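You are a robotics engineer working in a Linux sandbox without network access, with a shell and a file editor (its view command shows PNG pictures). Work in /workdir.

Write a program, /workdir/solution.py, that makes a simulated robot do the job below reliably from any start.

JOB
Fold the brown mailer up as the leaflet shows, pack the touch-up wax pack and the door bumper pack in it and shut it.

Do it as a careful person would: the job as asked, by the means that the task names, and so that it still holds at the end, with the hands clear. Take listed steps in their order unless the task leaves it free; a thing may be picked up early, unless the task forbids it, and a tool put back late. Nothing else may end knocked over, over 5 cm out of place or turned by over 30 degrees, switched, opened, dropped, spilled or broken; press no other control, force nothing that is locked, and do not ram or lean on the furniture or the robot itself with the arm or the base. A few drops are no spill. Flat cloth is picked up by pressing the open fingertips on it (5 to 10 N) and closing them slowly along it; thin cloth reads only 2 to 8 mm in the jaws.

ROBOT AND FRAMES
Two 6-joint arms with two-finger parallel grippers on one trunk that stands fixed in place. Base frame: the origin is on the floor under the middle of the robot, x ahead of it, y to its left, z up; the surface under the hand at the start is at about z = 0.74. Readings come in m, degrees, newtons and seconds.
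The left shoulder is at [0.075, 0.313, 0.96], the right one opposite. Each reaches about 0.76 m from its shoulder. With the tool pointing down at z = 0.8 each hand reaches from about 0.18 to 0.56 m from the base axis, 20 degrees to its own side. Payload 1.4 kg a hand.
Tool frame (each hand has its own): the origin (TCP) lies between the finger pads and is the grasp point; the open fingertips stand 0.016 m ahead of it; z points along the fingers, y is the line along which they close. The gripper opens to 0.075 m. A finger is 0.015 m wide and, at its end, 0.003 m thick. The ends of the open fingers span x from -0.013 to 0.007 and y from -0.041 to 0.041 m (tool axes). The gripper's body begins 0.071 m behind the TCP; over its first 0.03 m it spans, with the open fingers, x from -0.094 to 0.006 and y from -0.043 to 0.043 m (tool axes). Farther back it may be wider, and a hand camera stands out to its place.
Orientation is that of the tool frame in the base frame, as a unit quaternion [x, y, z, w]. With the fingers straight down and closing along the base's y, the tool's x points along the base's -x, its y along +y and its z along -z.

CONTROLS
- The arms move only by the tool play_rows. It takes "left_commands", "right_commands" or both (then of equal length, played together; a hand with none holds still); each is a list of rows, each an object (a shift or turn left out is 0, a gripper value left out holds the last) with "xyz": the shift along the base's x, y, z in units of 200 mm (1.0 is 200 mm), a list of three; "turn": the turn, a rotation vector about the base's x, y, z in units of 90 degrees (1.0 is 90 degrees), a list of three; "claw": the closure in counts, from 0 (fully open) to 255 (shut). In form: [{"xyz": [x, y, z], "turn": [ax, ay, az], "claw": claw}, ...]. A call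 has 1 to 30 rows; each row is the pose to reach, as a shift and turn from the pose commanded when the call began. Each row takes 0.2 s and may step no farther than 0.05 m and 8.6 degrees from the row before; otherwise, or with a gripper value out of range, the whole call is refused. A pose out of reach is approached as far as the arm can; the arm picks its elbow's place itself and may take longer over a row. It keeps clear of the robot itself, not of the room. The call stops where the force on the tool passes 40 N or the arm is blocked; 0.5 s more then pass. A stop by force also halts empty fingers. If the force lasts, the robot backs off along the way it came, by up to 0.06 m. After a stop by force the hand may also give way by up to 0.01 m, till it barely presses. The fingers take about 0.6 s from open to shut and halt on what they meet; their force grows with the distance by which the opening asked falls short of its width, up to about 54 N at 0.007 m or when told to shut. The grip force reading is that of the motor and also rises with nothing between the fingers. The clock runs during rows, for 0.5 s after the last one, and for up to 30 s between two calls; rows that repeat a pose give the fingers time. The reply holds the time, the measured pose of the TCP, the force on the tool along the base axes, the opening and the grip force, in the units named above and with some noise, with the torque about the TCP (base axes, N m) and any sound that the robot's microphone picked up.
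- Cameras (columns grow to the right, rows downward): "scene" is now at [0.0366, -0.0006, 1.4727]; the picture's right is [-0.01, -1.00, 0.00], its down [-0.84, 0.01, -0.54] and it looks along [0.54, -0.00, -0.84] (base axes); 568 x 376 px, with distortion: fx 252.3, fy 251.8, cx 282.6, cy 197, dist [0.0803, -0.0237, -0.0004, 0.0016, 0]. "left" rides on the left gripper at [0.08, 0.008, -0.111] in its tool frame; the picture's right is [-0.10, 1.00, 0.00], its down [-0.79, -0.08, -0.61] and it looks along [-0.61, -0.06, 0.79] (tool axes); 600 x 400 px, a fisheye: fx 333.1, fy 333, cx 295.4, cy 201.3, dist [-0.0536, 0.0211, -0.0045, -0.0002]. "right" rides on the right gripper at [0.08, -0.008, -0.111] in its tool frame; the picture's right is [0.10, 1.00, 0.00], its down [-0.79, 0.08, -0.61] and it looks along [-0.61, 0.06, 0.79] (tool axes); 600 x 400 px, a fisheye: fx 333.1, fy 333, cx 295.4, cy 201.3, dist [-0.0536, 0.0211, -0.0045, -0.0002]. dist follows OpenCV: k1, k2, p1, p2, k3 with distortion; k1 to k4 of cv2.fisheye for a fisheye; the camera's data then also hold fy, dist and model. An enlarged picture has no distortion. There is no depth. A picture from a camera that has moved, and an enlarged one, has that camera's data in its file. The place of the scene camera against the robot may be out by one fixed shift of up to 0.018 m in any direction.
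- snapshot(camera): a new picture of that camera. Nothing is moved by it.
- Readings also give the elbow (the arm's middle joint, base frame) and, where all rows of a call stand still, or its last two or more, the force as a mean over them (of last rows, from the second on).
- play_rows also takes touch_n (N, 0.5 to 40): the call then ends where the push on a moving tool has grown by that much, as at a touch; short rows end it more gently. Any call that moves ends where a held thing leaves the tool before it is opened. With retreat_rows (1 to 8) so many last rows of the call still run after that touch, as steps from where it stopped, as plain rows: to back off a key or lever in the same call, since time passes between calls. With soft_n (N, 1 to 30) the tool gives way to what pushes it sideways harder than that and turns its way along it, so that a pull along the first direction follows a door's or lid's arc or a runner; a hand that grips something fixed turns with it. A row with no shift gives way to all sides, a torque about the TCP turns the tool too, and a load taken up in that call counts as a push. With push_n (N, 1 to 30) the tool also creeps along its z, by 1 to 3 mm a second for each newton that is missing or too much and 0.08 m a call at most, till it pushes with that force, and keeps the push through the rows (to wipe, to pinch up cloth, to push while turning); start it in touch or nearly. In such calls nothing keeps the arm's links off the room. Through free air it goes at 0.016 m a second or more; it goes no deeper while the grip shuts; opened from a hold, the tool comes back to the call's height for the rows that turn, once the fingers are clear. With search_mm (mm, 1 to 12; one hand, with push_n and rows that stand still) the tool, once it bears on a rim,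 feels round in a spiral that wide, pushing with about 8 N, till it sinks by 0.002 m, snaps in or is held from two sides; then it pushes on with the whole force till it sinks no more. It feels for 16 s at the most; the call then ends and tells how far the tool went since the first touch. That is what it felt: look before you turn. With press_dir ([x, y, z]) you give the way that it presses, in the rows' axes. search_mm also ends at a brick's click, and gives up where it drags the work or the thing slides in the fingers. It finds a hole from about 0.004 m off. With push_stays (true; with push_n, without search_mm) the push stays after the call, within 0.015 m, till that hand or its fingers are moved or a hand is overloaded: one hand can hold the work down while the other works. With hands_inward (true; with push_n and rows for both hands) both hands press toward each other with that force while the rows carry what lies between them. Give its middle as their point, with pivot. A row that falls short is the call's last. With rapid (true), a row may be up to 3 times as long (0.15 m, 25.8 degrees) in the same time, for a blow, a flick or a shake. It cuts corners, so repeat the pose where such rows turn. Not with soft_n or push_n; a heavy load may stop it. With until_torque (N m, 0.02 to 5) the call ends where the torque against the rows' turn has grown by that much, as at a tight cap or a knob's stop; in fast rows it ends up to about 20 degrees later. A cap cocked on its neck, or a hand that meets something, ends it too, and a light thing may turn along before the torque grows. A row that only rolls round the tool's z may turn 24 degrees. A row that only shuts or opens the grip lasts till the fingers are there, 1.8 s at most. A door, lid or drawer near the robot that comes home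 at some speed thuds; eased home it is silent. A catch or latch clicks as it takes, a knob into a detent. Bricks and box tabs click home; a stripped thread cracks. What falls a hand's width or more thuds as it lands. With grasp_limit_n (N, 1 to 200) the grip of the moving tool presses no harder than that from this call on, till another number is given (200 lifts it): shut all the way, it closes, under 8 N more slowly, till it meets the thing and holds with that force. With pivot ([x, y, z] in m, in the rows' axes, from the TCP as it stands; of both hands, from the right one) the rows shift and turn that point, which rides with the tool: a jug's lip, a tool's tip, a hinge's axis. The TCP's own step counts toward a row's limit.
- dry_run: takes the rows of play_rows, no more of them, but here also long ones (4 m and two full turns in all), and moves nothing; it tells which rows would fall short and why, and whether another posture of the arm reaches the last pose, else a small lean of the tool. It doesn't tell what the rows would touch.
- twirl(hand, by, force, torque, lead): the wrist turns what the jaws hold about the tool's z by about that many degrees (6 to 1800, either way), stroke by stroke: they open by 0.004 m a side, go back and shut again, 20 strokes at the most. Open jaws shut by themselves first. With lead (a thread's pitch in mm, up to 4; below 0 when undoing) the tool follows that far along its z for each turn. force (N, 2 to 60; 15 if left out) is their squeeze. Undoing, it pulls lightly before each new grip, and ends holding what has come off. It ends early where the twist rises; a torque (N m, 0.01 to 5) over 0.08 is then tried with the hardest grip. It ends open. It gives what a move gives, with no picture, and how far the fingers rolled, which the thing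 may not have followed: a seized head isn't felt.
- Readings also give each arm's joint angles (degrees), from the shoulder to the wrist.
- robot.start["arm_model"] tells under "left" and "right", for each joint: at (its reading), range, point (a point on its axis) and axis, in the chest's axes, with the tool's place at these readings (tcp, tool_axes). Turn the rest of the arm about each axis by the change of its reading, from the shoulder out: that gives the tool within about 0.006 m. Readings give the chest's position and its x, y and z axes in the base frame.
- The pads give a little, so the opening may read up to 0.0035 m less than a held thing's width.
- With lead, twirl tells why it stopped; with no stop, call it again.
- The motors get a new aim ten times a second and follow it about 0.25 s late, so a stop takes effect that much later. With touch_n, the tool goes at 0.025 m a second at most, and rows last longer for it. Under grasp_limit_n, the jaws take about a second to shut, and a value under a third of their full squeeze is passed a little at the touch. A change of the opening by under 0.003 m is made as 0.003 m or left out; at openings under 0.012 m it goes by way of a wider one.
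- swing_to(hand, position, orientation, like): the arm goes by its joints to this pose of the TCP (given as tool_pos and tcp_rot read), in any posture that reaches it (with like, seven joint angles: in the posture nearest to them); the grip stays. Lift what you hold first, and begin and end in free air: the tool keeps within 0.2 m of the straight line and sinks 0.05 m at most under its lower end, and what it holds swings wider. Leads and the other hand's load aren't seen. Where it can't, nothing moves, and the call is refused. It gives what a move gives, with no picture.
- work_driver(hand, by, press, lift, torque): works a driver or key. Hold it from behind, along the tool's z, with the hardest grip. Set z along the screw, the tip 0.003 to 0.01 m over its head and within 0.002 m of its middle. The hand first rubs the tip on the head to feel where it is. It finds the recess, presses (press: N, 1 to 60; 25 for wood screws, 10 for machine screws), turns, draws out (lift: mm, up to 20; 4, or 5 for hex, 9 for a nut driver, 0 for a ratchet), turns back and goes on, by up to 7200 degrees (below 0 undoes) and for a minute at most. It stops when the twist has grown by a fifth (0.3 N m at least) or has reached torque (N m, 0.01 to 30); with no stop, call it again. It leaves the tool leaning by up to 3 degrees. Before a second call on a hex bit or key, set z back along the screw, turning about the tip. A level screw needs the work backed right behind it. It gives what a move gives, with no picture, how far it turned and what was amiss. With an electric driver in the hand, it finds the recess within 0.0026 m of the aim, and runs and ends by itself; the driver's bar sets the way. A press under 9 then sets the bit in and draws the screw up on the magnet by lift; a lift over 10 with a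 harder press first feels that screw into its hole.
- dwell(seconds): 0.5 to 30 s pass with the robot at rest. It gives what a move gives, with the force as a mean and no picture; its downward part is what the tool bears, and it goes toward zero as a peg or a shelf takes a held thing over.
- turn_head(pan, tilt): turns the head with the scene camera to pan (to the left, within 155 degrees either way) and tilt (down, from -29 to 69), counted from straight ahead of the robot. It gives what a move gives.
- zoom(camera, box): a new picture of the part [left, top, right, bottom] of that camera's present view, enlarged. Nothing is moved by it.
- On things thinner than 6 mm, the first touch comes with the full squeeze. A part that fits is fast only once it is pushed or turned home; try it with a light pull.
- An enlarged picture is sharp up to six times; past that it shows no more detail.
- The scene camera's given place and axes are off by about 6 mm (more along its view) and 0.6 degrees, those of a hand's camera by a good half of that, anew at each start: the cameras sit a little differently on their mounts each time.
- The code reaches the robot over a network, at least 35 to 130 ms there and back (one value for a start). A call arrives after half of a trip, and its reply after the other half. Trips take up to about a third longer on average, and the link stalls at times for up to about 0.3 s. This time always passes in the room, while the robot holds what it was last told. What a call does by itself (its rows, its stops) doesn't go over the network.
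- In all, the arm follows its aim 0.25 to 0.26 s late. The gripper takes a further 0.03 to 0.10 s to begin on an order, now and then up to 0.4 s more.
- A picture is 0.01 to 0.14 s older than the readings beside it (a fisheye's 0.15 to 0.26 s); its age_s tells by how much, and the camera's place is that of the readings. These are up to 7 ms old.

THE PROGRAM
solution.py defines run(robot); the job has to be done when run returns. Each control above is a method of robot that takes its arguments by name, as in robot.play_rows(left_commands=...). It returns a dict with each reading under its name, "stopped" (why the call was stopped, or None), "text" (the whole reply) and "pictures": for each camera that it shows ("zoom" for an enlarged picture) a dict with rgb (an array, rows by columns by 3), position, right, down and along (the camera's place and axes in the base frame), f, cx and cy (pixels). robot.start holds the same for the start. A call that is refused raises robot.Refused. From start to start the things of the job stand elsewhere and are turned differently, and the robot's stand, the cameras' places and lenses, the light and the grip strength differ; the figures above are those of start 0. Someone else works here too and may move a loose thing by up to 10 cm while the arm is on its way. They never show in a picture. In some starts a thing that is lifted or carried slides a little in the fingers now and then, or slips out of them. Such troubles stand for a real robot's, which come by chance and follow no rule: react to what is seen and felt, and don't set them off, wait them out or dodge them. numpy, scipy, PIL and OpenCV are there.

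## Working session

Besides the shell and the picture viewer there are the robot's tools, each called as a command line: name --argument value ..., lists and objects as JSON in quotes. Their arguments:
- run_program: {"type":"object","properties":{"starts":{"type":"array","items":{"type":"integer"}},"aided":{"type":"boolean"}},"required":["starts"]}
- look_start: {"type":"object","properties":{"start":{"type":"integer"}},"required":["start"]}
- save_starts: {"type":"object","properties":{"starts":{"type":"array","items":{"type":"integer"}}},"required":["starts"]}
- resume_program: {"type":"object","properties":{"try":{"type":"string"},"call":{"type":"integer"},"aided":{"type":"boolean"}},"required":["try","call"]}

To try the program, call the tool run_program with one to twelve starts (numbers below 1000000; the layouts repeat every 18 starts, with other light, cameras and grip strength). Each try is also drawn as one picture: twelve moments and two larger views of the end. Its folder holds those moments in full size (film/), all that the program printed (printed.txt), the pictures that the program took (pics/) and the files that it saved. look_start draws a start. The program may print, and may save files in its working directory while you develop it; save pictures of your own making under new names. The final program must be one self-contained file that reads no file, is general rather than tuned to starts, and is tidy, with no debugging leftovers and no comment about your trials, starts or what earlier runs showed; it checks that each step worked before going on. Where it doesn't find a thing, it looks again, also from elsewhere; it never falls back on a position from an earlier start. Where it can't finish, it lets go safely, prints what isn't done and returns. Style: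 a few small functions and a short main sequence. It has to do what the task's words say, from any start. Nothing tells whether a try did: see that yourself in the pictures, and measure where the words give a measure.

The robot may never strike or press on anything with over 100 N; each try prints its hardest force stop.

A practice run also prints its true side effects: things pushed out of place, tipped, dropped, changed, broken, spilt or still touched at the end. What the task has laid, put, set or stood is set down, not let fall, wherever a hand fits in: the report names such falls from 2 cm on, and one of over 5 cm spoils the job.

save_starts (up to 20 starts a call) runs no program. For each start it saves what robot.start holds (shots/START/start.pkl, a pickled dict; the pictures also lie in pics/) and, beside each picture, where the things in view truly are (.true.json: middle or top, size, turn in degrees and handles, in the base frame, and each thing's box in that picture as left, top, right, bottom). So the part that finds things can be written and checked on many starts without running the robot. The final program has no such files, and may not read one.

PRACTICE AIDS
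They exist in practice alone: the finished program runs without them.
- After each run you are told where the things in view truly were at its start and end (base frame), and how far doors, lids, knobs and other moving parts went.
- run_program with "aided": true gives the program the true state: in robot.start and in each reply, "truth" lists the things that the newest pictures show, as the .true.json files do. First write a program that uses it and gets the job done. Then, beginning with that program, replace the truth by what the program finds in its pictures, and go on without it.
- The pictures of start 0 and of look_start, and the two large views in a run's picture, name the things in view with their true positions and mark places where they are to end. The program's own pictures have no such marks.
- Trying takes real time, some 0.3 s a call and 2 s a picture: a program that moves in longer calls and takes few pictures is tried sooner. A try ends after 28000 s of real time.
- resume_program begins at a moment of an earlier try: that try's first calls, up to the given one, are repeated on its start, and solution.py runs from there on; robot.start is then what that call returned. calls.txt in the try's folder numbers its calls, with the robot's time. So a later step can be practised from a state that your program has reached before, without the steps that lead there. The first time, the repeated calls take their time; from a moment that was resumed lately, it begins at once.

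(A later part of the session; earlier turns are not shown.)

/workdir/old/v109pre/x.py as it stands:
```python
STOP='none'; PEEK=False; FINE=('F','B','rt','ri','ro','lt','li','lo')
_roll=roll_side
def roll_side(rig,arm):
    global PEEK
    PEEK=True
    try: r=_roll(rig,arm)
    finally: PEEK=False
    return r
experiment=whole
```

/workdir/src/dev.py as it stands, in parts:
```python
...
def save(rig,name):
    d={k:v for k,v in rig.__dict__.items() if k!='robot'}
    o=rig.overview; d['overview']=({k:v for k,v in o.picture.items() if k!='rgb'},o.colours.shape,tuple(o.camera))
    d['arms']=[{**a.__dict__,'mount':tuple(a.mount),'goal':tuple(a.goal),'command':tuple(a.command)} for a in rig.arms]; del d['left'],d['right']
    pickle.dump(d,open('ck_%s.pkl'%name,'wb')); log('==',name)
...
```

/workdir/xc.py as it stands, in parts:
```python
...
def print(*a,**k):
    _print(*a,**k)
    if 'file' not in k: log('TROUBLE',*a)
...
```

```bash
cd /workdir && cat src/e_steps.py src/i_main.py; ls runs/133_start87 runs/133_start87/pics | head -50; cat mk.sh; cat src/dev.py
```

```text
# ---------------------------------------------------------------- moving and holding the mailer

def on_table(shape, point):
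    return spin(0, 0, shape["yaw"]) @ point + (shape["x"], shape["y"], TABLE)


def outreach(arm, tip):
    """How far a place is from an arm's shoulder, seen from above."""
    return np.linalg.norm((tip - arm.pivots[0])[:2])


def sliding_spots(rig, target):
    """A spot on the card for each hand: far apart, and in easy reach before and after the slide."""
    def strain(arm, spot):
        places = [on_table(shape, spot) for shape in (rig.shape, target)]
        return max(max(0, 3 * (280 - tip[0]), outreach(arm, tip) - 510, -arm.sign * tip[1]) for tip in places)
    spots = [(0, 195), (0, 125), (30, 125)] + ([(-88, 118), (88, 118), (185, 108)] if rig.shape["back wall"] < 10 else [])
    pairs = [(np.array([*a, CARD]), np.array([b[0], -b[1], CARD])) for a in spots for b in spots]
    best = max(pairs, key=lambda pair: np.linalg.norm(pair[0] - pair[1]) - 5 * sum(map(strain, rig.arms, pair)))
    return dict(zip(rig.arms, best))


def slide(rig, target):
    """Presses a fingertip on either side of the mailer and slides it to the target x, y and yaw."""
    start, target = rig.shape, {**rig.shape, **target}
    stages = [{name: start[name] + part * (target[name] - start[name]) for name in ("x", "y", "yaw")}
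              for part in np.linspace(0, 1, 7)]
    routes = {}
    for arm, spot in sliding_spots(rig, target).items():
        tips = [on_table(stage, spot) for stage in stages]
        pulls = 4 * unit(np.gradient(tips, axis=0)) - 8 * UP
        route = [(tips[0] + 70 * UP, 0 * UP), (tips[0] + 10 * UP, 0 * UP), (tips[0], -8 * UP), *zip(tips, pulls)]
        routes[arm] = [Goal(tip, posture(arm, 15, np.clip((outreach(arm, tip) - 400) / 6, 0, 25), -10), force, 0) for tip, force in route]
    rig.move({arm: route[:1] for arm, route in routes.items()})
    rig.move({arm: route[1:] for arm, route in routes.items()}, 7)
    let_go(rig, *rig.arms)


def let_go(rig, *arms, lift=90, opening=30):
    """Eases the fingertips' push off where they stand, opens them if they pinch, and draws them back."""
    def route(arm):
        tip, axes, jaws = arm.true_pose()[0], arm.goal.axes, opening * (arm.width > 1)
        return [Goal(tip, axes, -5 * UP), *[Goal(tip + 2 * UP, axes, jaws=jaws)] * 3, Goal(tip - lift * axes[:, 2], axes)]
    rig.move({arm: route(arm) for arm in arms}, 12)


def hold(rig, arm, spot, axes, force=(0, 0, -20)):
    """Presses the card to the table with a fingertip."""
    rig.move({arm: [rig.goal((*spot, 110), axes)]})
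    rig.move({arm: [rig.goal((*spot, 14), axes)]}, 15)
    rig.move({arm: [rig.goal((*spot, CARD), axes, push) for push in (0 * UP, -8 * UP, force)]}, 4)


def on_flap(rig, name, angle, reach, along, behind=0):
    """In the mailer's frame: the point so far from a flap's crease, along it and behind it, with the flap at an angle."""
    _, hinge, outward, _ = PANELS[name]
    axes, origin = panel_frames({**rig.shape, name: angle, "x": 0, "y": 0, "yaw": 0})[name]
    return origin + axes @ (hinge + reach * outward + along * abs(outward[[1, 0, 2]]) - behind * UP) - TABLE * UP


def pad_goal(rig, point, axes, toward, force=(0, 0, 0), jaws=40):
    """A goal that puts one finger's end at a point, with the other finger toward the given side of it."""
    return rig.goal(point + axes[:, 1] * np.sign(axes[:, 1] @ toward) * jaws / 2, axes, force, abs(jaws))


def pry(rig, arm, name, width, along, axes, force, rise):
    """Lifts a flat flap's edge by the friction of a finger's pad till it stays ajar, then gets the pad under it."""
    inward, edge = -PANELS[name].outward, on_flap(rig, name, 0, width, along, CARD / 2)

    def pad(point, push=(0, 0, 0)):
        return pad_goal(rig, point, axes, inward, push)

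    def missed():
        return (arm.true_pose()[0] - arm.goal.tip) @ spin(0, 0, rig.shape["yaw"])

    def landing(push):
        return [pad(edge - 9 * inward + 10 * UP), pad(edge - 9 * inward, -2.5 * UP), pad(edge, push * inward - 2.5 * UP)]

    def lifted(angle):
        radial, rising = cos(angle) * inward - sin(angle) * UP, sin(angle) * inward + cos(angle) * UP
        return pad(edge + width * (inward - radial) + give * radial, force * (radial + min(0.5, angle / 30) * rising))
    rig.move({arm: [pad(edge - 12 * inward + 70 * UP)]})
    rig.move({arm: [pad(edge - 12 * inward + 12 * UP), pad(edge - 12 * inward - 4 * UP, -4 * UP)]}, 6)
    edge[2] += missed()[2] - 4
    rig.move({arm: landing(force)}, 6)
    start, give = rig.place_of(arm), missed() @ inward
    for arc in (3, 10, 20), (28,), (36,), (44,), (52,):
        rig.move({arm: [*map(lifted, arc)]}, 4)
        if rig.place_of(arm)[2] - start[2] > rise:
            break
    rig.call("dwell", seconds=4)
    rig.move({arm: [pad(edge - 10 * inward + 20 * UP), *landing(2)]}, 6)


def push_goal(rig, name, angle, reach, along, behind, axes, force, jaws=0):
    """A goal that pushes a flap shut: with the closed fingers, or with the pad of the trailing one if they are open."""
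    point, beyond = (on_flap(rig, name, angle, reach, along, depth) for depth in (behind, behind - 1))
    return pad_goal(rig, point, axes, -PANELS[name].outward, force * (beyond - point), jaws)


def rim_goal(rig, name, angle, width, along, axes, force, overlap=16):
    """A goal that pushes a flap shut with the pad of one open finger, which reaches so far past the flap's edge."""
    edge, face, beyond = (on_flap(rig, name, angle, width - back, along, depth) for back, depth in ((0, 1.5), (overlap, 1.5), (0, 0.5)))
    point = edge + overlap * axes[:, 2] if axes[:, 2] @ (beyond - edge) < 0 else face
    point[2] = max(point[2], 11)
    return pad_goal(rig, point, axes, -PANELS[name].outward, force * (beyond - edge), 26)


def push_along(rig, arm, route, force, most):
    """Follows goals whose forces are of unit size, pushing as hard as it takes; the holding hand braces against it."""
    holder, held = rig.other(arm), rig.other(arm).goal
    for goal in route:
        for _ in range(3):
            brace = held._replace(force=held.force - 0.6 * force * goal.force * (1, 1, 0))
            rig.move({arm: [goal._replace(force=force * goal.force)], holder: [brace]}, 8)
            lag, spare = (goal.tip - arm.true_pose()[0]) @ goal.force, most - force
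            force = np.clip(force + lag / 4 + most / 20, 0, most)
            if lag < 5 or spare < 0.5:
                break
    return held


def overbend(rig, arm, route, force, most):
    """Follows a route that folds a flap well past square, waits for the crease to take a set, and eases back."""
    held = push_along(rig, arm, route, force, most)
    rig.call("dwell", seconds=8)
    back = [goal._replace(force=0 * UP) for goal in route[-2:len(route) // 3:-1]]
    rig.move({arm: back, rig.other(arm): [held]}, 10)


def draw_back(rig, arm, distance=80):
    """Draws the fingers back along their length."""
    rig.move({arm: [arm.goal._replace(tip=arm.goal.tip - distance * arm.goal.axes[:, 2], force=0 * UP)]}, 15)


def enter(rig, arm, goal, distance=80):
    """Brings the fingers to a goal along their length."""
    rig.move({arm: [goal._replace(tip=goal.tip - distance * goal.axes[:, 2], force=0 * UP)]})
    rig.move({arm: [goal]}, 12)


def hold_floor(rig, arm, v=25):
    hold(rig, arm, (-17, arm.sign * v), posture(arm, 9, 18), -19 * UP)


def hold_side_flap(rig, arm, u):
    hold(rig, arm, (u, arm.sign * 138), posture(arm, 39, -4), -18 * UP)


# ---------------------------------------------------------------- the job

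TRIES = 4
Stand = namedtuple("Stand", "x y yaw slack")
FOR_TIPPING = Stand(408, 0, -10, (10, 25, 4.5))
FOR_FRONT_WALL = Stand(413, 0, -4, (11, 25, 9))
FOR_EARS = Stand(402, 0, -3, (14, 25, 6))
FOR_SIDES = Stand(410, 0, -3, (14, 30, 5))
FOR_FLAPS = Stand(384, 0, 0, (12, 25, 6))
FOR_SHUTTING = Stand(363, 10, 13, (12, 20, 4.5))


def back_off(rig):
    """Lets go of whatever the hands hold or press, setting a pack down first; the higher hand makes way for the other."""
    for arm in sorted(rig.arms, key=lambda arm: -arm.true_pose()[0][2]):
        for _ in range(3):
            with suppress(Trouble):
                for pack in PACKS:
                    if holds(arm, pack):
                        draw_back(rig, arm)
                        lay_aside(rig, arm, pack)
                if arm.true_pose()[0][2] < TABLE + 200 or abs(arm.true_pose()[0][1]) < 300:
                    let_go(rig, arm, opening=OPEN)
                break
        else:
            rig.call("play_rows", **{f"{arm.side}_commands": [{"claw": 0}]})
        if arm.true_pose()[0][2] > TABLE + 75:
            with suppress(Trouble):
                park(rig, arm)


def attempt(rig, action, *arguments):
    """Runs an action, which may use the shape as it likes, and backs off if it fails."""
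    before = dict(rig.shape)
    try:
        return action(rig, *arguments)
    except Trouble as trouble:
        print(f"{action.__name__}: {trouble}")
        back_off(rig)
    finally:
        rig.shape = before


def bring_to(rig, stand):
    """Moves the mailer till it is near the x, y and yaw at which the next step is in reach."""
    target = dict(zip(("x", "y", "yaw"), stand))
    for _ in range(2 * TRIES):
        misses = np.array([target[name] - rig.shape[name] for name in target])
        if (abs(misses) < stand.slack).all():
            return
        attempt(rig, carry_box if rig.shape["front wall"] > 60 else slide, target)
        ways = [dict(zip(target, stand[:3] - short * misses)) for short in (0.1, 0.4, 1)]
        survey(rig, ways, slip=12)
    raise Trouble("the mailer won't be moved into reach")


def fold(rig, action, arms, stand, creases, failures=()):
    """Repeats an action till its creases are seen bent far enough. Each crease has its least and its usual angle."""
    for tries in range(TRIES + 1):
        if all(rig.shape[name] >= least for name, (least, _) in creases.items()):
            return
        if tries < TRIES:
            bring_to(rig, stand)
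            certain = attempt(rig, action, *arms)
            if certain:
                survey(rig, [certain])
            else:
                worked = {name: usual for name, (least, usual) in creases.items() if not 0 < least <= rig.shape[name]}
                survey(rig, [worked, *failures, {}], [name for name in worked if name in PANELS])
    raise Trouble(f"folding the {[*creases][0]} did not work")


def clear_table(rig):
    """Moves the packs that lie where the side flaps will be."""
    for pack in PACKS:
        for _ in range(TRIES):
            place = find_pack(rig, pack)
            if abs(place.middle[1]) - (pack.length * abs(sin(place.yaw)) + pack.width * abs(cos(place.yaw))) / 2 > 265:
                break
            attempt(rig, clear_pack, pack, place)
            survey(rig)


def fold_box(rig):
    lying = placed_marks(rig.shape, rig.overview.camera.origin).points[:, 0]
    near = Stand(np.clip(max(min(lying.max() - 270, 350), lying.min() + 65), 295, 362), 0, 0, (12, 25, 5))
    fold(rig, lift_lid, (), near, {"back wall": (22, 37), "right lid wing": (-9, 30)}, [{"right lid wing": 20}])
    fold(rig, bend_back_wall, (), near, {"back wall": (62, 79), "right lid wing": (-9, 30)})
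    fold(rig, crack_front_wall, (), FOR_TIPPING, {"front wall": (17, 25), "back wall": (0, 75), "right lid wing": (-9, 13)})
    fold(rig, bend_front_wall, (), FOR_FRONT_WALL, {"front wall": (68, 83)})
    ears = {arm: {f"{arm.side} {end} ear": (LEAST_EAR, 87) for end in ("front", "back")} for arm in rig.arms}
    for arm in rig.right, rig.left:
        fold(rig, fold_ears, [arm], FOR_EARS, ears[arm])
    for arm in rig.right, rig.left:
        outer, top, inner = side_panels(arm)
        fold(rig, fold_ears, [arm], FOR_EARS, ears[arm])
        fold(rig, raise_side, [arm], FOR_SIDES, {outer: (32, 46), top: (-9, 8)}, [{top: 20}])
        unlatched = [{outer: a, top: b, inner: c, "front wall": 84, "back wall": 84} for a, b, c in ((90, 70, 109), (54, 48, 64), (51, 45, 5))]
        fold(rig, roll_side, [arm], FOR_SIDES, {f"{arm.side} tabs": (True, False)}, unlatched)


def fill_box(rig):
    for layer, pack in enumerate(PACKS):
        level = CARD + layer * PACK_HEIGHT
        for _ in range(TRIES + 1):
            bring_to(rig, FOR_FLAPS)
            attempt(rig, stow_pack, pack, level)
            survey(rig)
            if lies_in_box(rig, pack, level):
                break
        else:
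            raise Trouble(f"the {pack.name} is not in the box")


def shut_box(rig):
    for arm in rig.arms:
        fold(rig, fold_wing, [arm], FOR_FLAPS, {f"{arm.side} lid wing": (85, 90)})
    fold(rig, fold_tuck, (), FOR_SHUTTING, {"tuck flap": (30, 46), "lid": (-20, 2)}, [{"tuck flap": 10, "lid": 30}])
    ajar = [{"lid": lid, "tuck flap": tuck} for lid, tuck in ((70, 103), (50, 64), (35, 64), (20, 64))]
    fold(rig, shut_lid, (), FOR_SHUTTING, {"lid": (85, 90), "tuck flap": (0, 88)}, ajar)


def run(robot):
    rig = Rig(robot)
    try:
        calibrate(rig)
        clear_table(rig)
        fold_box(rig)
        fill_box(rig)
        shut_box(rig)
        print("The mailer is folded, packed and shut.")
    except Trouble as trouble:
        print(f"The job is not done: {trouble}.")
        back_off(rig)
runs/133_start87:
calls.txt
film
film.png
pics
printed.txt
solution.py

runs/133_start87/pics:
000_left.json
000_left.png
000_right.json
000_right.png
000_scene.json
000_scene.png
005_scene.json
005_scene.png
006_zoom.json
006_zoom.png
007_zoom.json
007_zoom.png
010_left.json
010_left.png
012_left.json
012_left.png
014_left.json
014_left.png
017_left.json
017_left.png
019_left.json
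019_left.png
021_left.json
021_left.png
024_left.json
024_left.png
026_left.json
026_left.png
029_left.json
029_left.png
031_left.json
031_left.png
035_right.json
035_right.png
037_right.json
037_right.png
040_right.json
040_right.png
042_right.json
042_right.png
044_right.json
#!/bin/bash
# ./mk.sh [checkpoint files or NNN_K:CALL]
cd /workdir; cat src/[a-i]_*.py > core.py
{ cat core.py src/dev.py xc.py x.py; echo "CHECKPOINTS=["
for a in "$@"; do f=$a; if [[ $a == *:* ]]; then r=${a%%:*}; f=$(ls runs/${r%%_*}_start${r##*_}/ck_$(printf %03d ${a##*:})_*.pkl | head -1); fi; echo "'$(base64 -w0 $f)',"; done; echo "]"; } > solution.py
python3 -m py_compile solution.py


# ================================================================ DEV
import pickle, base64, traceback, time
SHORT={'front wall':'F','back wall':'B','left front ear':'lfe','right front ear':'rfe','left back ear':'lbe','right back ear':'rbe','left outer wall':'lo','left wall top':'lt','left inner wall':'li','right outer wall':'ro','right wall top':'rt','right inner wall':'ri','lid':'L','left lid wing':'lw','right lid wing':'rw','tuck flap':'T'}
FINE=()
LOG=open('log.txt','w'); REC=[]; PICS=[]
def fmt(x,n=0):
    if isinstance(x,(np.ndarray,list,tuple)): return ' '.join(fmt(v,n) for v in x)
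    if isinstance(x,(float,np.floating)): return '%.*f'%(n,x)
    return str(x)
def log(*a,n=1): print(*[fmt(x,n) for x in a],file=LOG,flush=True)
_call=Rig.call
def call(rig,name,**k):
    r=_call(rig,name,**k); rig.n=getattr(rig,'n',0)+1
    extra=[l for l in r['text'].split('\n') if l.strip() and not l.startswith(('left_','right_','time','chest','head','taken')) and 'joints allow' not in l and 'its own' not in l and 'stops so far' not in l]
    if r['stopped'] or extra: log(rig.n,name,r['stopped'],str(extra)[-260:])
    if r.get('truth') and r.get('pictures'): rig.truth={t['name']:t for t in r['truth']}
    if name in('play_rows','dwell'):
        rig.last={k:v for k,v in r.items() if k not in('text','truth','pictures')}
        REC.append(dict(n=rig.n,r=rig.last,arms={a.side:dict(q=a.joints,aim=a.aim,drift=a.drift,cmd=tuple(a.command)[:2],goal=tuple(a.goal)) for a in rig.arms if a.side+'_commands' in k}))
    return r
Rig.call=call
def true_shape(rig):
    T=getattr(rig,'truth',{}); m=T.get('brown mailer'); s={k:T['brown mailer '+k]['now'] for k in SHORT if 'brown mailer '+k in T}
    if m: s.update(x=m['centre'][0]*1e3,y=m['centre'][1]*1e3,yaw=(m['yaw']+270)%360-180,tilt=m['tilt'],z=m['centre'][2]*1e3)
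    def slope(*names):
        for n in names:
            t=T.get('brown mailer '+n)
            if t and m:
                a=np.array(t['axis'])*(1 if n.startswith('left') else -1)*(-1 if 'front' in n else 1); u=spin(0,0,s['yaw'])@(-1 if 'front' in n else 1,0,0)
                return float(np.degrees(np.arctan2(a[2],a@u)))
    for k,names in ('back wall',('left back ear','right back ear')),('front wall',('left front ear','right front ear')):
        if k not in s and slope(*names) is not None: s[k]=slope(*names)
    w=slope('left lid wing','right lid wing')
    if 'lid' not in s and w is not None and 'back wall' in s: s['lid']=(w-s['back wall']+90)%360-90
    return s
def tlog(rig,tag=''):
    s=true_shape(rig)
    log(rig.n,tag,'TRUE',[s.get(k,'?') for k in('x','y','yaw')],'tilt %s z %s'%(s['tilt'],s['z']) if s.get('tilt') or s.get('z',0)>742.5 else '',' '.join(('%s=%.1f' if v in FINE else '%s=%.0f')%(v,s[k]) for k,v in SHORT.items() if abs(s.get(k,0))>=1),n=0)
def peek(rig,tag='',at=(0,0,30),half=130):
    c=rig.goal(np.array(at,float),DOWN).tip
    v=scene_view(rig,[c+(0,half,0),c-(0,half,0)],0); tlog(rig,tag); PICS.append((rig.n,tag,dict(rig.shape),true_shape(rig),tuple(v.camera))); return v
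def show(rig,arm,tag=''):
    Y=spin(0,0,rig.shape['yaw']); t,R=arm.true_pose()
    log(rig.n,tag,arm.side[0],'tip',fmt(rig.place_of(arm),1),'err',fmt((t-arm.goal.tip)@Y,1),'rot',fmt(turn_between(arm.goal.axes,R)@Y,1),'F',fmt(np.array(rig.last[arm.side+'_force'])@Y),'w',fmt(arm.width,1),'g%.0f'%arm.squeeze)
def follow(rig):
    """take the mailer's pose from the truth, as a change since calibration"""
    s=true_shape(rig); a,b=rig.anchor; d=b['yaw']-a['yaw']; p=spin(0,0,d)@[s['x']-a['x'],s['y']-a['y'],0]
    rig.shape.update(x=b['x']+p[0],y=b['y']+p[1],yaw=s['yaw']+d)
def save(rig,name):
    d={k:v for k,v in rig.__dict__.items() if k!='robot'}
    o=rig.overview; d['overview']=({k:v for k,v in o.picture.items() if k!='rgb'},o.colours.shape,tuple(o.camera))
    d['arms']=[{**a.__dict__,'mount':tuple(a.mount),'goal':tuple(a.goal),'command':tuple(a.command)} for a in rig.arms]; del d['left'],d['right']
    pickle.dump(d,open('ck_%s.pkl'%name,'wb')); log('==',name)
def load(robot,blob):
    d=pickle.loads(base64.b64decode(blob)); rig=Rig.__new__(Rig); rig.clicks=0; rig.__dict__.update(d); rig.robot=robot; arms=[]
    for s in d['arms']:
        a=Arm.__new__(Arm); a.__dict__.update(s); a.goal=Goal(*s['goal']); a.jaws=s.get('jaws',30); a.adrift=s.get('adrift',True); a.tilt=s.get('tilt',0); a.command=Goal(*s['command']); a.mount=Camera(*s.get('mount',(0,0))); arms.append(a)
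    rig.arms=rig.left,rig.right=tuple(arms); p,sh,cam=d['overview']
    rig.overview=View({**p,'rgb':np.zeros(sh,np.uint8)}); rig.overview.camera=Camera(*cam)
    for s in SIDES: rig.shape.setdefault(s+' tabs',rig.shape[s+' inner wall']>95)
    return rig
def run(robot):
    near=sorted((abs(pickle.loads(base64.b64decode(b))['last']['time']-robot.start.get('time',0)),b) for b in CHECKPOINTS)
    rig=load(robot,near[0][1]) if near and robot.start.get('time',1)>0.5 else Rig(robot)
    if near: log('time gap',near[0][0],'time' in robot.start)
    try: experiment(rig)
    except Exception: log(traceback.format_exc()[-700:])
    pickle.dump((REC,PICS),open('rec.pkl','wb'))
```

View /workdir/runs/133_start87/film.png

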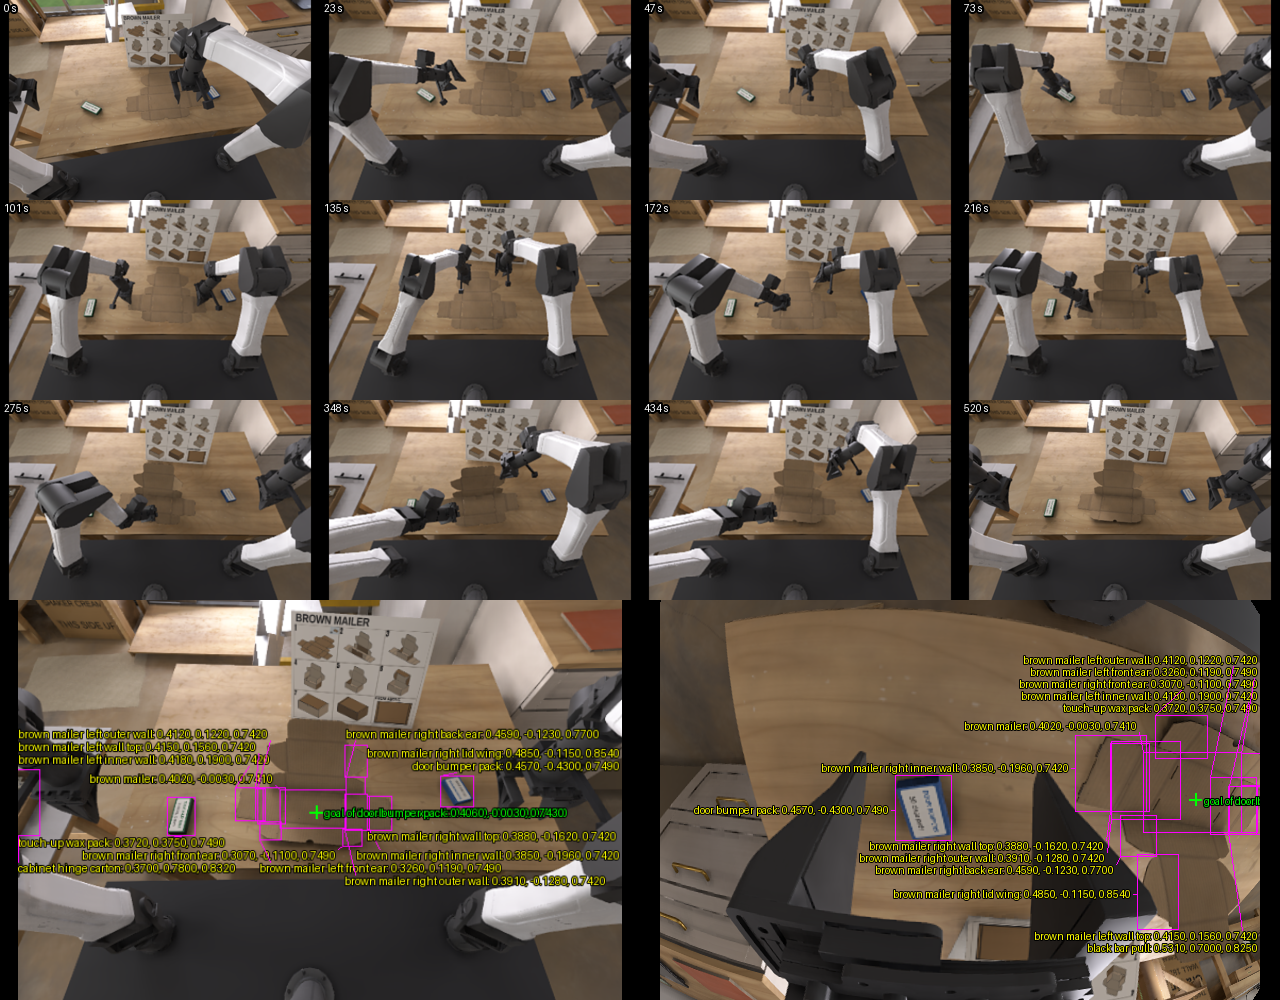

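```bash
cd /workdir && cat x.py xc.py sm.sh && ./mk.sh
```

```text
STOP='none'; PEEK={}; FINE=('F','B','rt','ri','ro','lt','li','lo')
experiment=whole
_survey=survey
def diffs(rig):
    s=true_shape(rig); out=''
    if 'x' in s and hasattr(rig,'anchor'):
        keep=dict(rig.shape); follow(rig); t=rig.shape; rig.shape=keep
        out='d(%+.0f %+.0f %+.1f)'%tuple(keep[k]-t[k] for k in('x','y','yaw'))+(' tilt%s'%s['tilt'] if s['tilt']>1 else '')
    for k,v in SHORT.items():
        a,b=rig.shape[k],s.get(k)
        if abs(a)>=1 or abs(b or 0)>=1: out+=' %s=%.0f'%(v,a)+('' if b is None else '/%.0f'%b if abs(a-b)>3 else '.')
    return '%.0f %.0f %.0f '%tuple(rig.shape[k] for k in('x','y','yaw'))+out
_shape_view=shape_view
def shape_view(rig,*a):
    rig.lastview=_shape_view(rig,*a); return rig.lastview
def survey(rig,outcomes=({},),worked=(),slip=7):
    before=dict(rig.shape)
    try: _survey(rig,outcomes,worked,slip)
    finally:
        v=rig.__dict__.pop('lastview',rig.overview)
        log(rig.n,'SV',diffs(rig),'ag %.2f'%np.divide(*agreement(v,rig.shape)))
        pickle.dump(dict(picture=v.picture,camera=tuple(v.camera),before=before,shape=dict(rig.shape),outcomes=outcomes,worked=list(worked),slip=slip,truth=true_shape(rig)),open('sv_%03d.pkl'%rig.n,'wb'))
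_attempt=attempt; NOW=['']
def attempt(rig,action,*arguments):
    name=action.__name__+''.join('_'+(a.side[0] if isinstance(a,Arm) else a.name[0]) for a in arguments if isinstance(a,(Arm,Pack)))
    if action.__name__==STOP: raise SystemExit
    rig.__dict__.pop('lastview',0); save(rig,'%03d_%s'%(rig.n,name)); NOW[0]=action.__name__
    try: return _attempt(rig,action,*arguments)
    finally: NOW[0]=''
_move=Rig.move
def move(rig,routes,*a,**k):
    try: _move(rig,routes,*a,**k)
    finally:
        f=traceback.extract_stack()[-2]
        if NOW[0]:
            for arm in routes:
                if not(f.name=='push_along' and arm is not [*routes][0]): show(rig,arm,'%s:%d'%(f.name,f.lineno))
        if NOW[0] in PEEK and f.name in PEEK[NOW[0]]: peek(rig,f.name,(0,0,60),170)
Rig.move=move
_packs_in=packs_in
def packs_in(view,pack,*a):
    r=_packs_in(view,pack,*a); log('  pack_in',pack.name,[tuple(f) for f in r]); return r
_lies=lies_in_box
def lies_in_box(rig,pack,level):
    r=_lies(rig,pack,level)
    if r and pack.name not in rig.packed: rig.packed.append(pack.name)
    return r
_print=print
def print(*a,**k):
    _print(*a,**k)
    if 'file' not in k: log('TROUBLE',*a)
def whole(rig):
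    global stow_pack,lies_in_box,bring_to
    try:
        if not hasattr(rig,'anchor'):
            calibrate(rig); rig.anchor=(true_shape(rig),dict(rig.shape)); rig.packed=[]; tlog(rig,'cal')
        if not hasattr(rig,'near'): clear_table(rig); rig.near=1
        fold_box(rig)
        if len(rig.packed)<2:
            if rig.packed: stow_pack(rig,PACKS[1],CARD+PACK_HEIGHT)
            else: fill_box(rig)
        if rig.shape['tuck flap']>35: rig.shape.update({'left lid wing':max(86,rig.shape['left lid wing']),'right lid wing':max(86,rig.shape['right lid wing'])})
        shut_box(rig); log('DONE')
    except Trouble as t:
        log('GAVE UP',t); back_off(rig)
    except SystemExit: log('STOPPED')
#!/bin/bash
# ./sm.sh NNN: one line per start: repeated actions, troubles, outcome
for r in $(ls -d runs/$1_*); do echo "## ${r#runs/}: $(grep -E "^==|TROUBLE|GAVE|DONE|Error|passed its|blocked" $r/log.txt | sed -E 's/== //; s/\(the readings.*//; s/; the commanded.*//; s/a move was cut short.*//; s/play_rows stopped in row//; s/the force on the tool passed its limit at//; s/_(front_wall|back_wall|box|side|pack|lid)//' | tr '\n' ' ' | cut -c1-${W:-800})"; done
```

run_program --starts '[87]' --aided true

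```text
start 87: the program ran to its end; ended at 1101 s after 466 calls; force stops 0; side effects: none; picture: runs/134_start87/film.png
truly, at the start (base frame, m): brown mailer middle [0.444, -0.122, 0.741], turned -93.0 degrees; touch-up wax pack middle [0.457, 0.304, 0.749], turned -124.0 degrees; brown mailer inside top [0.448, -0.122, 0.743], turned -93.0 degrees; door bumper pack middle [0.457, -0.43, 0.749], turned 15.0 degrees; brown mailer right front ear middle [0.351, -0.232, 0.741], turned to -0.0 degrees (shut 90.0, open 0.0); brown mailer front wall middle [0.357, -0.117, 0.741], turned to 0.0 degrees (shut 90.0, open 0.0); black bar pull middle [0.531, 0.7, 0.825], turned -95.0 degrees; brown mailer right outer wall middle [0.437, -0.246, 0.741], turned to -0.0 degrees (shut 90.0, open 0.0); brown mailer right wall top middle [0.435, -0.281, 0.741], turned to 0.0 degrees (shut 90.0, open 0.0); brown mailer left front ear middle [0.364, -0.002, 0.741], turned to -0.0 degrees (shut 90.0, open 0.0); brown mailer right inner wall middle [0.433, -0.315, 0.741], turned to 0.0 degrees (shut 90.0, open 0.0); cabinet hinge carton middle [0.37, 0.78, 0.832], turned 180.0 degrees; brown mailer left outer wall middle [0.451, 0.003, 0.741], turned to -0.0 degrees (shut 90.0, open 0.0); brown mailer right back ear middle [0.524, -0.241, 0.741], turned to 0.0 degrees (shut 90.0, open 0.0); brown mailer back wall middle [0.532, -0.127, 0.741], turned to -0.0 degrees (shut 90.0, open 0.0); brown mailer left wall top middle [0.453, 0.038, 0.741], turned to 0.0 degrees (shut 90.0, open 0.0)
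truly, at the end (base frame, m): brown mailer middle [0.355, 0.011, 0.741], turned -77.0 degrees; touch-up wax pack middle [0.359, 0.02, 0.752], turned 104.0 degrees; brown mailer left wall top middle [0.334, 0.099, 0.805], turned to 89.5 degrees (shut 90.0, open 0.0); brown mailer left outer wall middle [0.333, 0.102, 0.773], turned to 89.6 degrees (shut 90.0, open 0.0); brown mailer left inner wall middle [0.335, 0.095, 0.774], turned to 89.9 degrees (shut 90.0, open 0.0); brown mailer left lid wing middle [0.337, 0.091, 0.779], turned to 89.1 degrees (shut 90.0, open 0.0); brown mailer right wall top middle [0.376, -0.077, 0.804], turned to 90.5 degrees (shut 90.0, open 0.0); cabinet hinge carton middle [0.37, 0.78, 0.832], turned 180.0 degrees; brown mailer right outer wall middle [0.377, -0.08, 0.773], turned to 89.6 degrees (shut 90.0, open 0.0); black bar pull middle [0.531, 0.7, 0.825], turned -95.0 degrees; brown mailer right inner wall middle [0.375, -0.073, 0.773], turned to 88.9 degrees (shut 90.0, open 0.0); brown mailer right lid wing middle [0.375, -0.069, 0.779], turned to 89.0 degrees (shut 90.0, open 0.0); brown mailer right back ear middle [0.406, -0.07, 0.771], turned to 89.5 degrees (shut 90.0, open 0.0)
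truly, parts that move: brown mailer right front ear turns from 90 (shut) to 0 (open) degrees: -0 at the start, -9.2 to 147.6 on the way, 89.5 at the end; brown mailer front wall turns from 90 (shut) to 0 (open) degrees: 0 at the start, 0 to 139.4 on the way, 89.4 at the end; brown mailer right outer wall turns from 90 (shut) to 0 (open) degrees: -0 at the start, -0 to 95.1 on the way, 89.6 at the end; brown mailer right wall top turns from 90 (shut) to 0 (open) degrees: 0 at the start, -0.1 to 99.2 on the way, 90.5 at the end; brown mailer left front ear turns from 90 (shut) to 0 (open) degrees: -0 at the start, -9.2 to 149.3 on the way, 89.5 at the end; brown mailer right inner wall turns from 90 (shut) to 0 (open) degrees: 0 at the start, 0 to 89.5 on the way, 88.9 at the end; brown mailer left outer wall turns from 90 (shut) to 0 (open) degrees: -0 at the start, -0 to 90.4 on the way, 89.6 at the end; brown mailer right back ear turns from 90 (shut) to 0 (open) degrees: 0 at the start, -7.7 to 145.7 on the way, 89.5 at the end
```

```bash
cd /workdir && ./sm.sh 134; awk '/crack_front/,/bend_front/' runs/134_start87/log.txt | cut -c1-330 | head -50; sed -n 125,196p runs/133_start87/calls.txt | tr '\n' ';'; grep -h -i "out of reach\|short by" runs/1[12]*/log.txt | cut -c1-300 | tail -20
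```

```text
## 134_start87: 053_clear_t 071_slide 077_slide 082_lift 108_bend 128_slide 133_crack 148_slide 153_bend 175_carry 182_fold_ears_r 214_fold_ears_l 246_raise_r 270_roll_r 293_raise_l 317_roll_l 339_carry 346_stow_t 364_stow_d 383_fold_wing_l 403_fold_wing_r 425_carry 434_fold_tuck 447_shut DONE 
== 133_crack_front_wall
134 hold:870 l tip -73.0 15.9 107.9 err -0.0 0.9 -2.1 rot 0.3 0.5 0.1 F -3 2 2 w 0.0 g39
135 hold:871 l tip -74.2 14.6 12.9 err -1.2 -0.4 -1.1 rot 0.2 0.1 -0.3 F 1 -0 3 w 0.0 g39
136 hold:872 l tip -69.4 11.0 7.5 err 3.6 -4.0 4.7 rot -0.6 -1.9 -0.8 F 0 1 16 w 0.0 g38
137 enter:959 r tip 56.2 -160.9 180.1 err -1.9 -0.6 -3.4 rot -0.5 0.2 -0.1 F -5 -2 -2 w 60.1 g0
138 enter:960 r tip 66.2 -104.5 126.5 err -1.2 -0.3 -0.7 rot 0.1 0.4 0.2 F -0 -1 2 w 60.1 g0
139 crack_front_wall:1028 r tip 82.4 -109.8 125.5 err -0.0 -1.5 1.4 rot -0.0 -0.0 -0.2 F -5 0 1 w 21.1 g0
140 crack_front_wall:1029 r tip -28.6 -113.3 199.8 err -1.6 -5.0 -6.1 rot -1.2 0.6 -0.7 F 6 -0 0 w 2.5 g17
142 crack_front_wall:1031 r tip 33.4 -113.4 173.3 err 0.9 -5.1 -4.4 rot -1.1 -0.4 -0.6 F -7 -1 -2 w 2.5 g17
143 let_go:865 l tip -105.0 60.7 71.2 err -0.1 -0.1 -1.5 rot 0.2 -0.4 0.0 F 1 -3 -3 w 0.0 g38
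144 draw_back:954 l tip -130.5 94.8 114.3 err -1.1 0.2 -1.6 rot 0.2 -0.3 0.1 F 1 -3 -1 w 0.0 g39
145 crack_front_wall:1034 r tip 83.7 -109.9 124.9 err 1.3 -1.6 0.8 rot -0.2 -0.0 -0.2 F -4 0 -1 w 40.0 g0
146 draw_back:954 r tip 93.1 -168.2 173.8 err -1.3 -0.5 -2.5 rot -0.3 0.1 -0.1 F -6 1 -2 w 40.0 g0
148 SV 389 -10 1 d(-1 -1 +0.3) F=21/24 B=80. lfe=0. lbe=-2 rbe=0. L=-1. rw=11. ag 0.21
== 148_slide
149 slide:855 l tip 0.1 194.6 71.4 err 0.1 -0.4 -1.4 rot -0.0 -0.2 -0.1 F -7 1 -0 w 0.0 g39
149 slide:855 r tip 2.7 -195.9 73.2 err 2.7 -0.9 0.4 rot -0.3 -0.1 0.3 F -7 -2 1 w 0.0 g38
150 slide:856 l tip 43.5 205.1 2.8 err 3.7 0.9 -0.0 rot -0.1 -0.5 0.0 F -9 -1 9 w 0.0 g38
150 slide:856 r tip 6.9 -184.5 4.4 err -0.8 0.0 1.6 rot 0.2 0.2 -0.3 F -6 -4 9 w 0.0 g38
151 let_go:865 l tip 45.2 225.6 88.0 err -2.7 -2.3 -1.7 rot -0.4 0.5 0.1 F 2 -1 -2 w 0.0 g39
151 let_go:865 r tip 8.7 -207.5 90.6 err -2.0 -0.1 -0.8 rot 0.1 0.3 -0.0 F 1 1 -2 w 0.0 g38
153 SV 410 -2 -3 d(-0 -1 +0.6) F=20/24 B=79. lfe=0. lbe=-2 rbe=0. L=-1. rw=10. ag 0.19
== 153_bend_front_wall
125 242.9 s play_rows;126 246.3 s play_rows;127 249.5 s play_rows;128 249.5 s zoom;129 253.7 s play_rows;130 259.7 s play_rows;131 262.9 s play_rows;132 265.5 s play_rows;133 265.5 s zoom;134 270.1 s play_rows;135 272.1 s play_rows;136 275.0 s play_rows;137 278.4 s play_rows;138 280.4 s play_rows;139 282.9 s play_rows;140 287.5 s play_rows;141 294.1 s dwell;142 296.4 s play_rows;143 299.8 s play_rows;144 301.2 s play_rows;145 304.7 s play_rows;146 306.4 s play_rows;147 310.6 s play_rows;148 310.7 s zoom;149 316.6 s play_rows;150 318.5 s play_rows;151 321.3 s play_rows;152 324.9 s play_rows;153 326.9 s play_rows;154 329.1 s play_rows;155 333.7 s play_rows;156 340.3 s dwell;157 342.9 s play_rows;158 346.2 s play_rows;159 347.6 s play_rows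;160 351.1 s play_rows;161 352.1 s play_rows;162 352.9 s play_rows;163 354.5 s play_rows;164 355.3 s play_rows;165 356.9 s play_rows;166 357.7 s play_rows;167 359.3 s play_rows;168 360.1 s play_rows;169 360.8 s play_rows;170 364.8 s play_rows;171 365.6 s swing_to;172 368.8 s play_rows;173 372.8 s play_rows;174 373.6 s play_rows;175 373.6 s zoom;176 378.4 s play_rows;177 384.4 s play_rows;178 387.6 s play_rows;179 390.2 s play_rows;180 390.2 s zoom;181 394.8 s play_rows;182 396.8 s play_rows;183 399.6 s play_rows;184 403.2 s play_rows;185 405.1 s play_rows;186 407.3 s play_rows;187 411.9 s play_rows;188 418.4 s dwell;189 421.0 s play_rows;190 424.4 s play_rows;191 425.8 s play_rows;192 429.3 s play_rows;193 430.6 s play_rows;194 431.4 s play_rows;195 433.0 s play_rows;196 433.8 s play_rows;396 play_rows None ['right hand out of reach, approached as far as the arm can: row 8 (row 8: joint 6 at its end (1 is at the shoulder); short by 0.002 m and 4.0 degrees)']
TROUBLE stow_pack: a move was cut short (out of reach)
398 play_rows None ['right hand out of reach, approached as far as the arm can: row 12 (row 12: joint 4, 6 at its end (1 is at the shoulder); short by 0.008 m and 0.0 degrees)']
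399 play_rows None ['right hand out of reach, approached as far as the arm can: row 5 (row 5: joint 4, 6 at its end (1 is at the shoulder); short by 0.005 m and 1.0 degrees)']
400 play_rows None ['right hand out of reach, approached as far as the arm can: row 5 (row 5: joint 4, 6 at its end (1 is at the shoulder); short by 0.012 m and 0.0 degrees)']
411 play_rows None ['right hand out of reach, approached as far as the arm can: row 8 (row 8: joint 6 at its end (1 is at the shoulder); short by 0.002 m and 4.0 degrees)']
TROUBLE stow_pack: a move was cut short (out of reach)
413 play_rows None ['right hand out of reach, approached as far as the arm can: row 12 (row 12: joint 4, 6 at its end (1 is at the shoulder); short by 0.008 m and 0.0 degrees)']
414 play_rows None ['right hand out of reach, approached as far as the arm can: row 5 (row 5: joint 4, 6 at its end (1 is at the shoulder); short by 0.01 m and 0.0 degrees)']
415 play_rows None ['right hand out of reach, approached as far as the arm can: row 5 (row 5: joint 4, 6 at its end (1 is at the shoulder); short by 0.008 m and 0.0 degrees)']
426 play_rows None ['right hand out of reach, approached as far as the arm can: row 8 (row 8: joint 6 at its end (1 is at the shoulder); short by 0.002 m and 4.0 degrees)']
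TROUBLE stow_pack: a move was cut short (out of reach)
428 play_rows None ['right hand out of reach, approached as far as the arm can: row 12 (row 12: joint 4, 6 at its end (1 is at the shoulder); short by 0.007 m and 0.0 degrees)']
429 play_rows None ['right hand out of reach, approached as far as the arm can: row 5 (row 5: joint 4, 6 at its end (1 is at the shoulder); short by 0.006 m and 0.0 degrees)']
430 play_rows None ['right hand out of reach, approached as far as the arm can: row 5 (row 5: joint 4, 6 at its end (1 is at the shoulder); short by 0.011 m and 0.0 degrees)']
441 play_rows None ['right hand out of reach, approached as far as the arm can: row 8 (row 8: joint 6 at its end (1 is at the shoulder); short by 0.002 m and 4.0 degrees)']
TROUBLE stow_pack: a move was cut short (out of reach)
443 play_rows None ['right hand out of reach, approached as far as the arm can: row 12 (row 12: joint 4, 6 at its end (1 is at the shoulder); short by 0.005 m and 0.0 degrees)']
444 play_rows None ['right hand out of reach, approached as far as the arm can: row 5 (row 5: joint 4, 6 at its end (1 is at the shoulder); short by 0.01 m and 0.0 degrees)']
445 play_rows None ['right hand out of reach, approached as far as the arm can: row 5 (row 5: joint 4, 6 at its end (1 is at the shoulder); short by 0.01 m and 0.0 degrees)']
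```

```bash
cd /workdir && cat > solution.py <<'EOF'
def run(robot):
    print(robot.start["text"])
    print(robot.start.get("truth"))
EOF
python3 - <<'EOF'
from PIL import Image
import glob
fs=[f for f in sorted(glob.glob('runs/133_start87/pics/*zoom.png')) if int(f.split('/')[-1][:3])>=120]
print(fs)
ims=[Image.open(f) for f in fs]
print([i.size for i in ims])
W=520
ims=[i.resize((W,int(i.height*W/i.width))) for i in ims]
H=max(i.height for i in ims)
o=Image.new('RGB',(W*3,H*((len(ims)+2)//3)))
for k,i in enumerate(ims): o.paste(i,(k%3*W,k//3*H))
o.save('/tmp/m.png')
EOF
```

```text
['runs/133_start87/pics/133_zoom.png', 'runs/133_start87/pics/157_zoom.png', 'runs/133_start87/pics/163_zoom.png', 'runs/133_start87/pics/181_zoom.png', 'runs/133_start87/pics/211_zoom.png', 'runs/133_start87/pics/217_zoom.png', 'runs/133_start87/pics/246_zoom.png', 'runs/133_start87/pics/276_zoom.png']
[(568, 377), (568, 377), (568, 377), (568, 377), (568, 377), (568, 377), (568, 377), (568, 377)]
```

View /tmp/m.png

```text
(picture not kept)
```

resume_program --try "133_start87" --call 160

```text
start 87: the program ran to its end; ended at 351 s after 0 calls; force stops 0; side effects: none; picture: runs/135_start87/film.png
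truly, at the start (base frame, m): brown mailer middle [0.444, -0.122, 0.741], turned -93.0 degrees; touch-up wax pack middle [0.457, 0.304, 0.749], turned -124.0 degrees; brown mailer inside top [0.448, -0.122, 0.743], turned -93.0 degrees; door bumper pack middle [0.457, -0.43, 0.749], turned 15.0 degrees; brown mailer right front ear middle [0.351, -0.232, 0.741], turned to -0.0 degrees (shut 90.0, open 0.0); brown mailer front wall middle [0.357, -0.117, 0.741], turned to 0.0 degrees (shut 90.0, open 0.0); black bar pull middle [0.531, 0.7, 0.825], turned -95.0 degrees; brown mailer right outer wall middle [0.437, -0.246, 0.741], turned to -0.0 degrees (shut 90.0, open 0.0); brown mailer right wall top middle [0.435, -0.281, 0.741], turned to 0.0 degrees (shut 90.0, open 0.0); brown mailer left front ear middle [0.364, -0.002, 0.741], turned to -0.0 degrees (shut 90.0, open 0.0); brown mailer right inner wall middle [0.433, -0.315, 0.741], turned to 0.0 degrees (shut 90.0, open 0.0); cabinet hinge carton middle [0.37, 0.78, 0.832], turned 180.0 degrees; brown mailer left outer wall middle [0.451, 0.003, 0.741], turned to -0.0 degrees (shut 90.0, open 0.0); brown mailer right back ear middle [0.524, -0.241, 0.741], turned to 0.0 degrees (shut 90.0, open 0.0); brown mailer back wall middle [0.532, -0.127, 0.741], turned to -0.0 degrees (shut 90.0, open 0.0); brown mailer left wall top middle [0.453, 0.038, 0.741], turned to 0.0 degrees (shut 90.0, open 0.0)
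truly, at the end (base frame, m): brown mailer middle [0.386, -0.014, 0.741], turned -85.0 degrees; touch-up wax pack middle [0.372, 0.375, 0.749], turned -180.0 degrees; brown mailer inside top [0.39, -0.014, 0.743], turned -85.0 degrees; door bumper pack middle [0.457, -0.43, 0.749], turned 15.0 degrees; brown mailer right lid wing middle [0.488, -0.111, 0.854], turned to 10.0 degrees (shut 90.0, open 0.0); brown mailer right back ear middle [0.463, -0.123, 0.77], turned to -0.8 degrees (shut 90.0, open 0.0); brown mailer left front ear middle [0.291, 0.093, 0.751], turned to 1.2 degrees (shut 90.0, open 0.0); brown mailer lid middle [0.483, -0.006, 0.852], turned to 0.8 degrees (shut 90.0, open 0.0); brown mailer tuck flap middle [0.511, -0.004, 0.93], turned to 0.0 degrees (shut 90.0, open 0.0); brown mailer left outer wall middle [0.375, 0.11, 0.742], turned to 0.1 degrees (shut 90.0, open 0.0); brown mailer left wall top middle [0.372, 0.145, 0.742], turned to -0.1 degrees (shut 90.0, open 0.0); brown mailer right outer wall middle [0.397, -0.139, 0.742], turned to 0.4 degrees (shut 90.0, open 0.0); brown mailer back wall middle [0.453, -0.009, 0.771], turned to 69.5 degrees (shut 90.0, open 0.0); brown mailer right wall top middle [0.4, -0.174, 0.742], turned to 0.4 degrees (shut 90.0, open 0.0); brown mailer left inner wall middle [0.37, 0.179, 0.742], turned to 0.0 degrees (shut 90.0, open 0.0); brown mailer front wall middle [0.3, -0.022, 0.75], turned to 16.6 degrees (shut 90.0, open 0.0)
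truly, parts that move: brown mailer right front ear turns from 90 (shut) to 0 (open) degrees: -0 at the start, -0 to -0 on the way, 0 at the end; brown mailer front wall turns from 90 (shut) to 0 (open) degrees: 0 at the start, 0 to 38 on the way, 16.6 at the end; brown mailer right outer wall turns from 90 (shut) to 0 (open) degrees: -0 at the start, -0 to 1.8 on the way, 0.4 at the end; brown mailer right wall top turns from 90 (shut) to 0 (open) degrees: 0 at the start, -0.1 to 0.4 on the way, 0.4 at the end; brown mailer left front ear turns from 90 (shut) to 0 (open) degrees: -0 at the start, -0 to 2.4 on the way, 1.2 at the end; brown mailer right inner wall turns from 90 (shut) to 0 (open) degrees: 0 at the start, 0 to 0.1 on the way, 0 at the end; brown mailer left outer wall turns from 90 (shut) to 0 (open) degrees: -0 at the start, -0 to 2.5 on the way, 0.1 at the end; brown mailer right back ear turns from 90 (shut) to 0 (open) degrees: 0 at the start, -7.5 to 0 on the way, -0.8 at the end
time: 351.1
left_tool_pos: [0.2801, 0.1113, 0.8596]
left_tcp_rot: [0.635, 0.688, -0.108, 0.334]
left_force: [2.8, -2.2, -1.2]
left_ft_torque: [-0.02, -0.05, 0.06]
left_grip_width: 0.0
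left_gripper_force: 39.1
left_joint angles: [37.9, -13.4, 0.0, 153.1, 1.5, 75.2, -42.3]
left_elbow: [0.027, 0.3249, 1.217]
right_tool_pos: [0.4987, -0.1344, 0.8736]
right_tcp_rot: [-0.546, 0.707, 0.413, 0.178]
right_force: [-4.2, 0.8, -0.1]
right_ft_torque: [0.0, 0.07, -0.09]
right_grip_width: 0.0398
right_gripper_force: 0.0
right_joint angles: [7.4, 60.9, 0.0, 45.5, 82.7, 37.1, -72.4]
right_elbow: [0.3091, -0.268, 1.0879]
right joints allow a turn about the tool's z of: [20.0, -40.0]
chest position: [0.0002, 0.0, 0.9598]
chest axes: [[1.0, 0.0, 0.0], [0.0, 1.0, 0.0], [0.0, 0.0, 1.0]]
head pan, tilt: [-0.1, 62.0]
None
```

```bash
cd /workdir && cp old/v133/core.py solution.py; cat runs/135*/printed.txt | cut -c1-600
```

```text
time: 351.1
left_tool_pos: [0.2801, 0.1113, 0.8596]
left_tcp_rot: [0.635, 0.688, -0.108, 0.334]
left_force: [2.8, -2.2, -1.2]
left_ft_torque: [-0.02, -0.05, 0.06]
left_grip_width: 0.0
left_gripper_force: 39.1
left_joint angles: [37.9, -13.4, 0.0, 153.1, 1.5, 75.2, -42.3]
left_elbow: [0.027, 0.3249, 1.217]
right_tool_pos: [0.4987, -0.1344, 0.8736]
right_tcp_rot: [-0.546, 0.707, 0.413, 0.178]
right_force: [-4.2, 0.8, -0.1]
right_ft_torque: [0.0, 0.07, -0.09]
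right_grip_width: 0.0398
right_gripper_force: 0.0
right_joint angles: [7.4, 60.9, 0.0, 45.5, 82.7, 37.1, -72.4]
right_elbow: [0.3091, -0.268, 1.0879]
right joints allow a turn about the tool's z of: [20.0, -40.0]
chest position: [0.0002, 0.0, 0.9598]
chest axes: [[1.0, 0.0, 0.0], [0.0, 1.0, 0.0], [0.0, 0.0, 1.0]]
head pan, tilt: [-0.1, 62.0]
None
```

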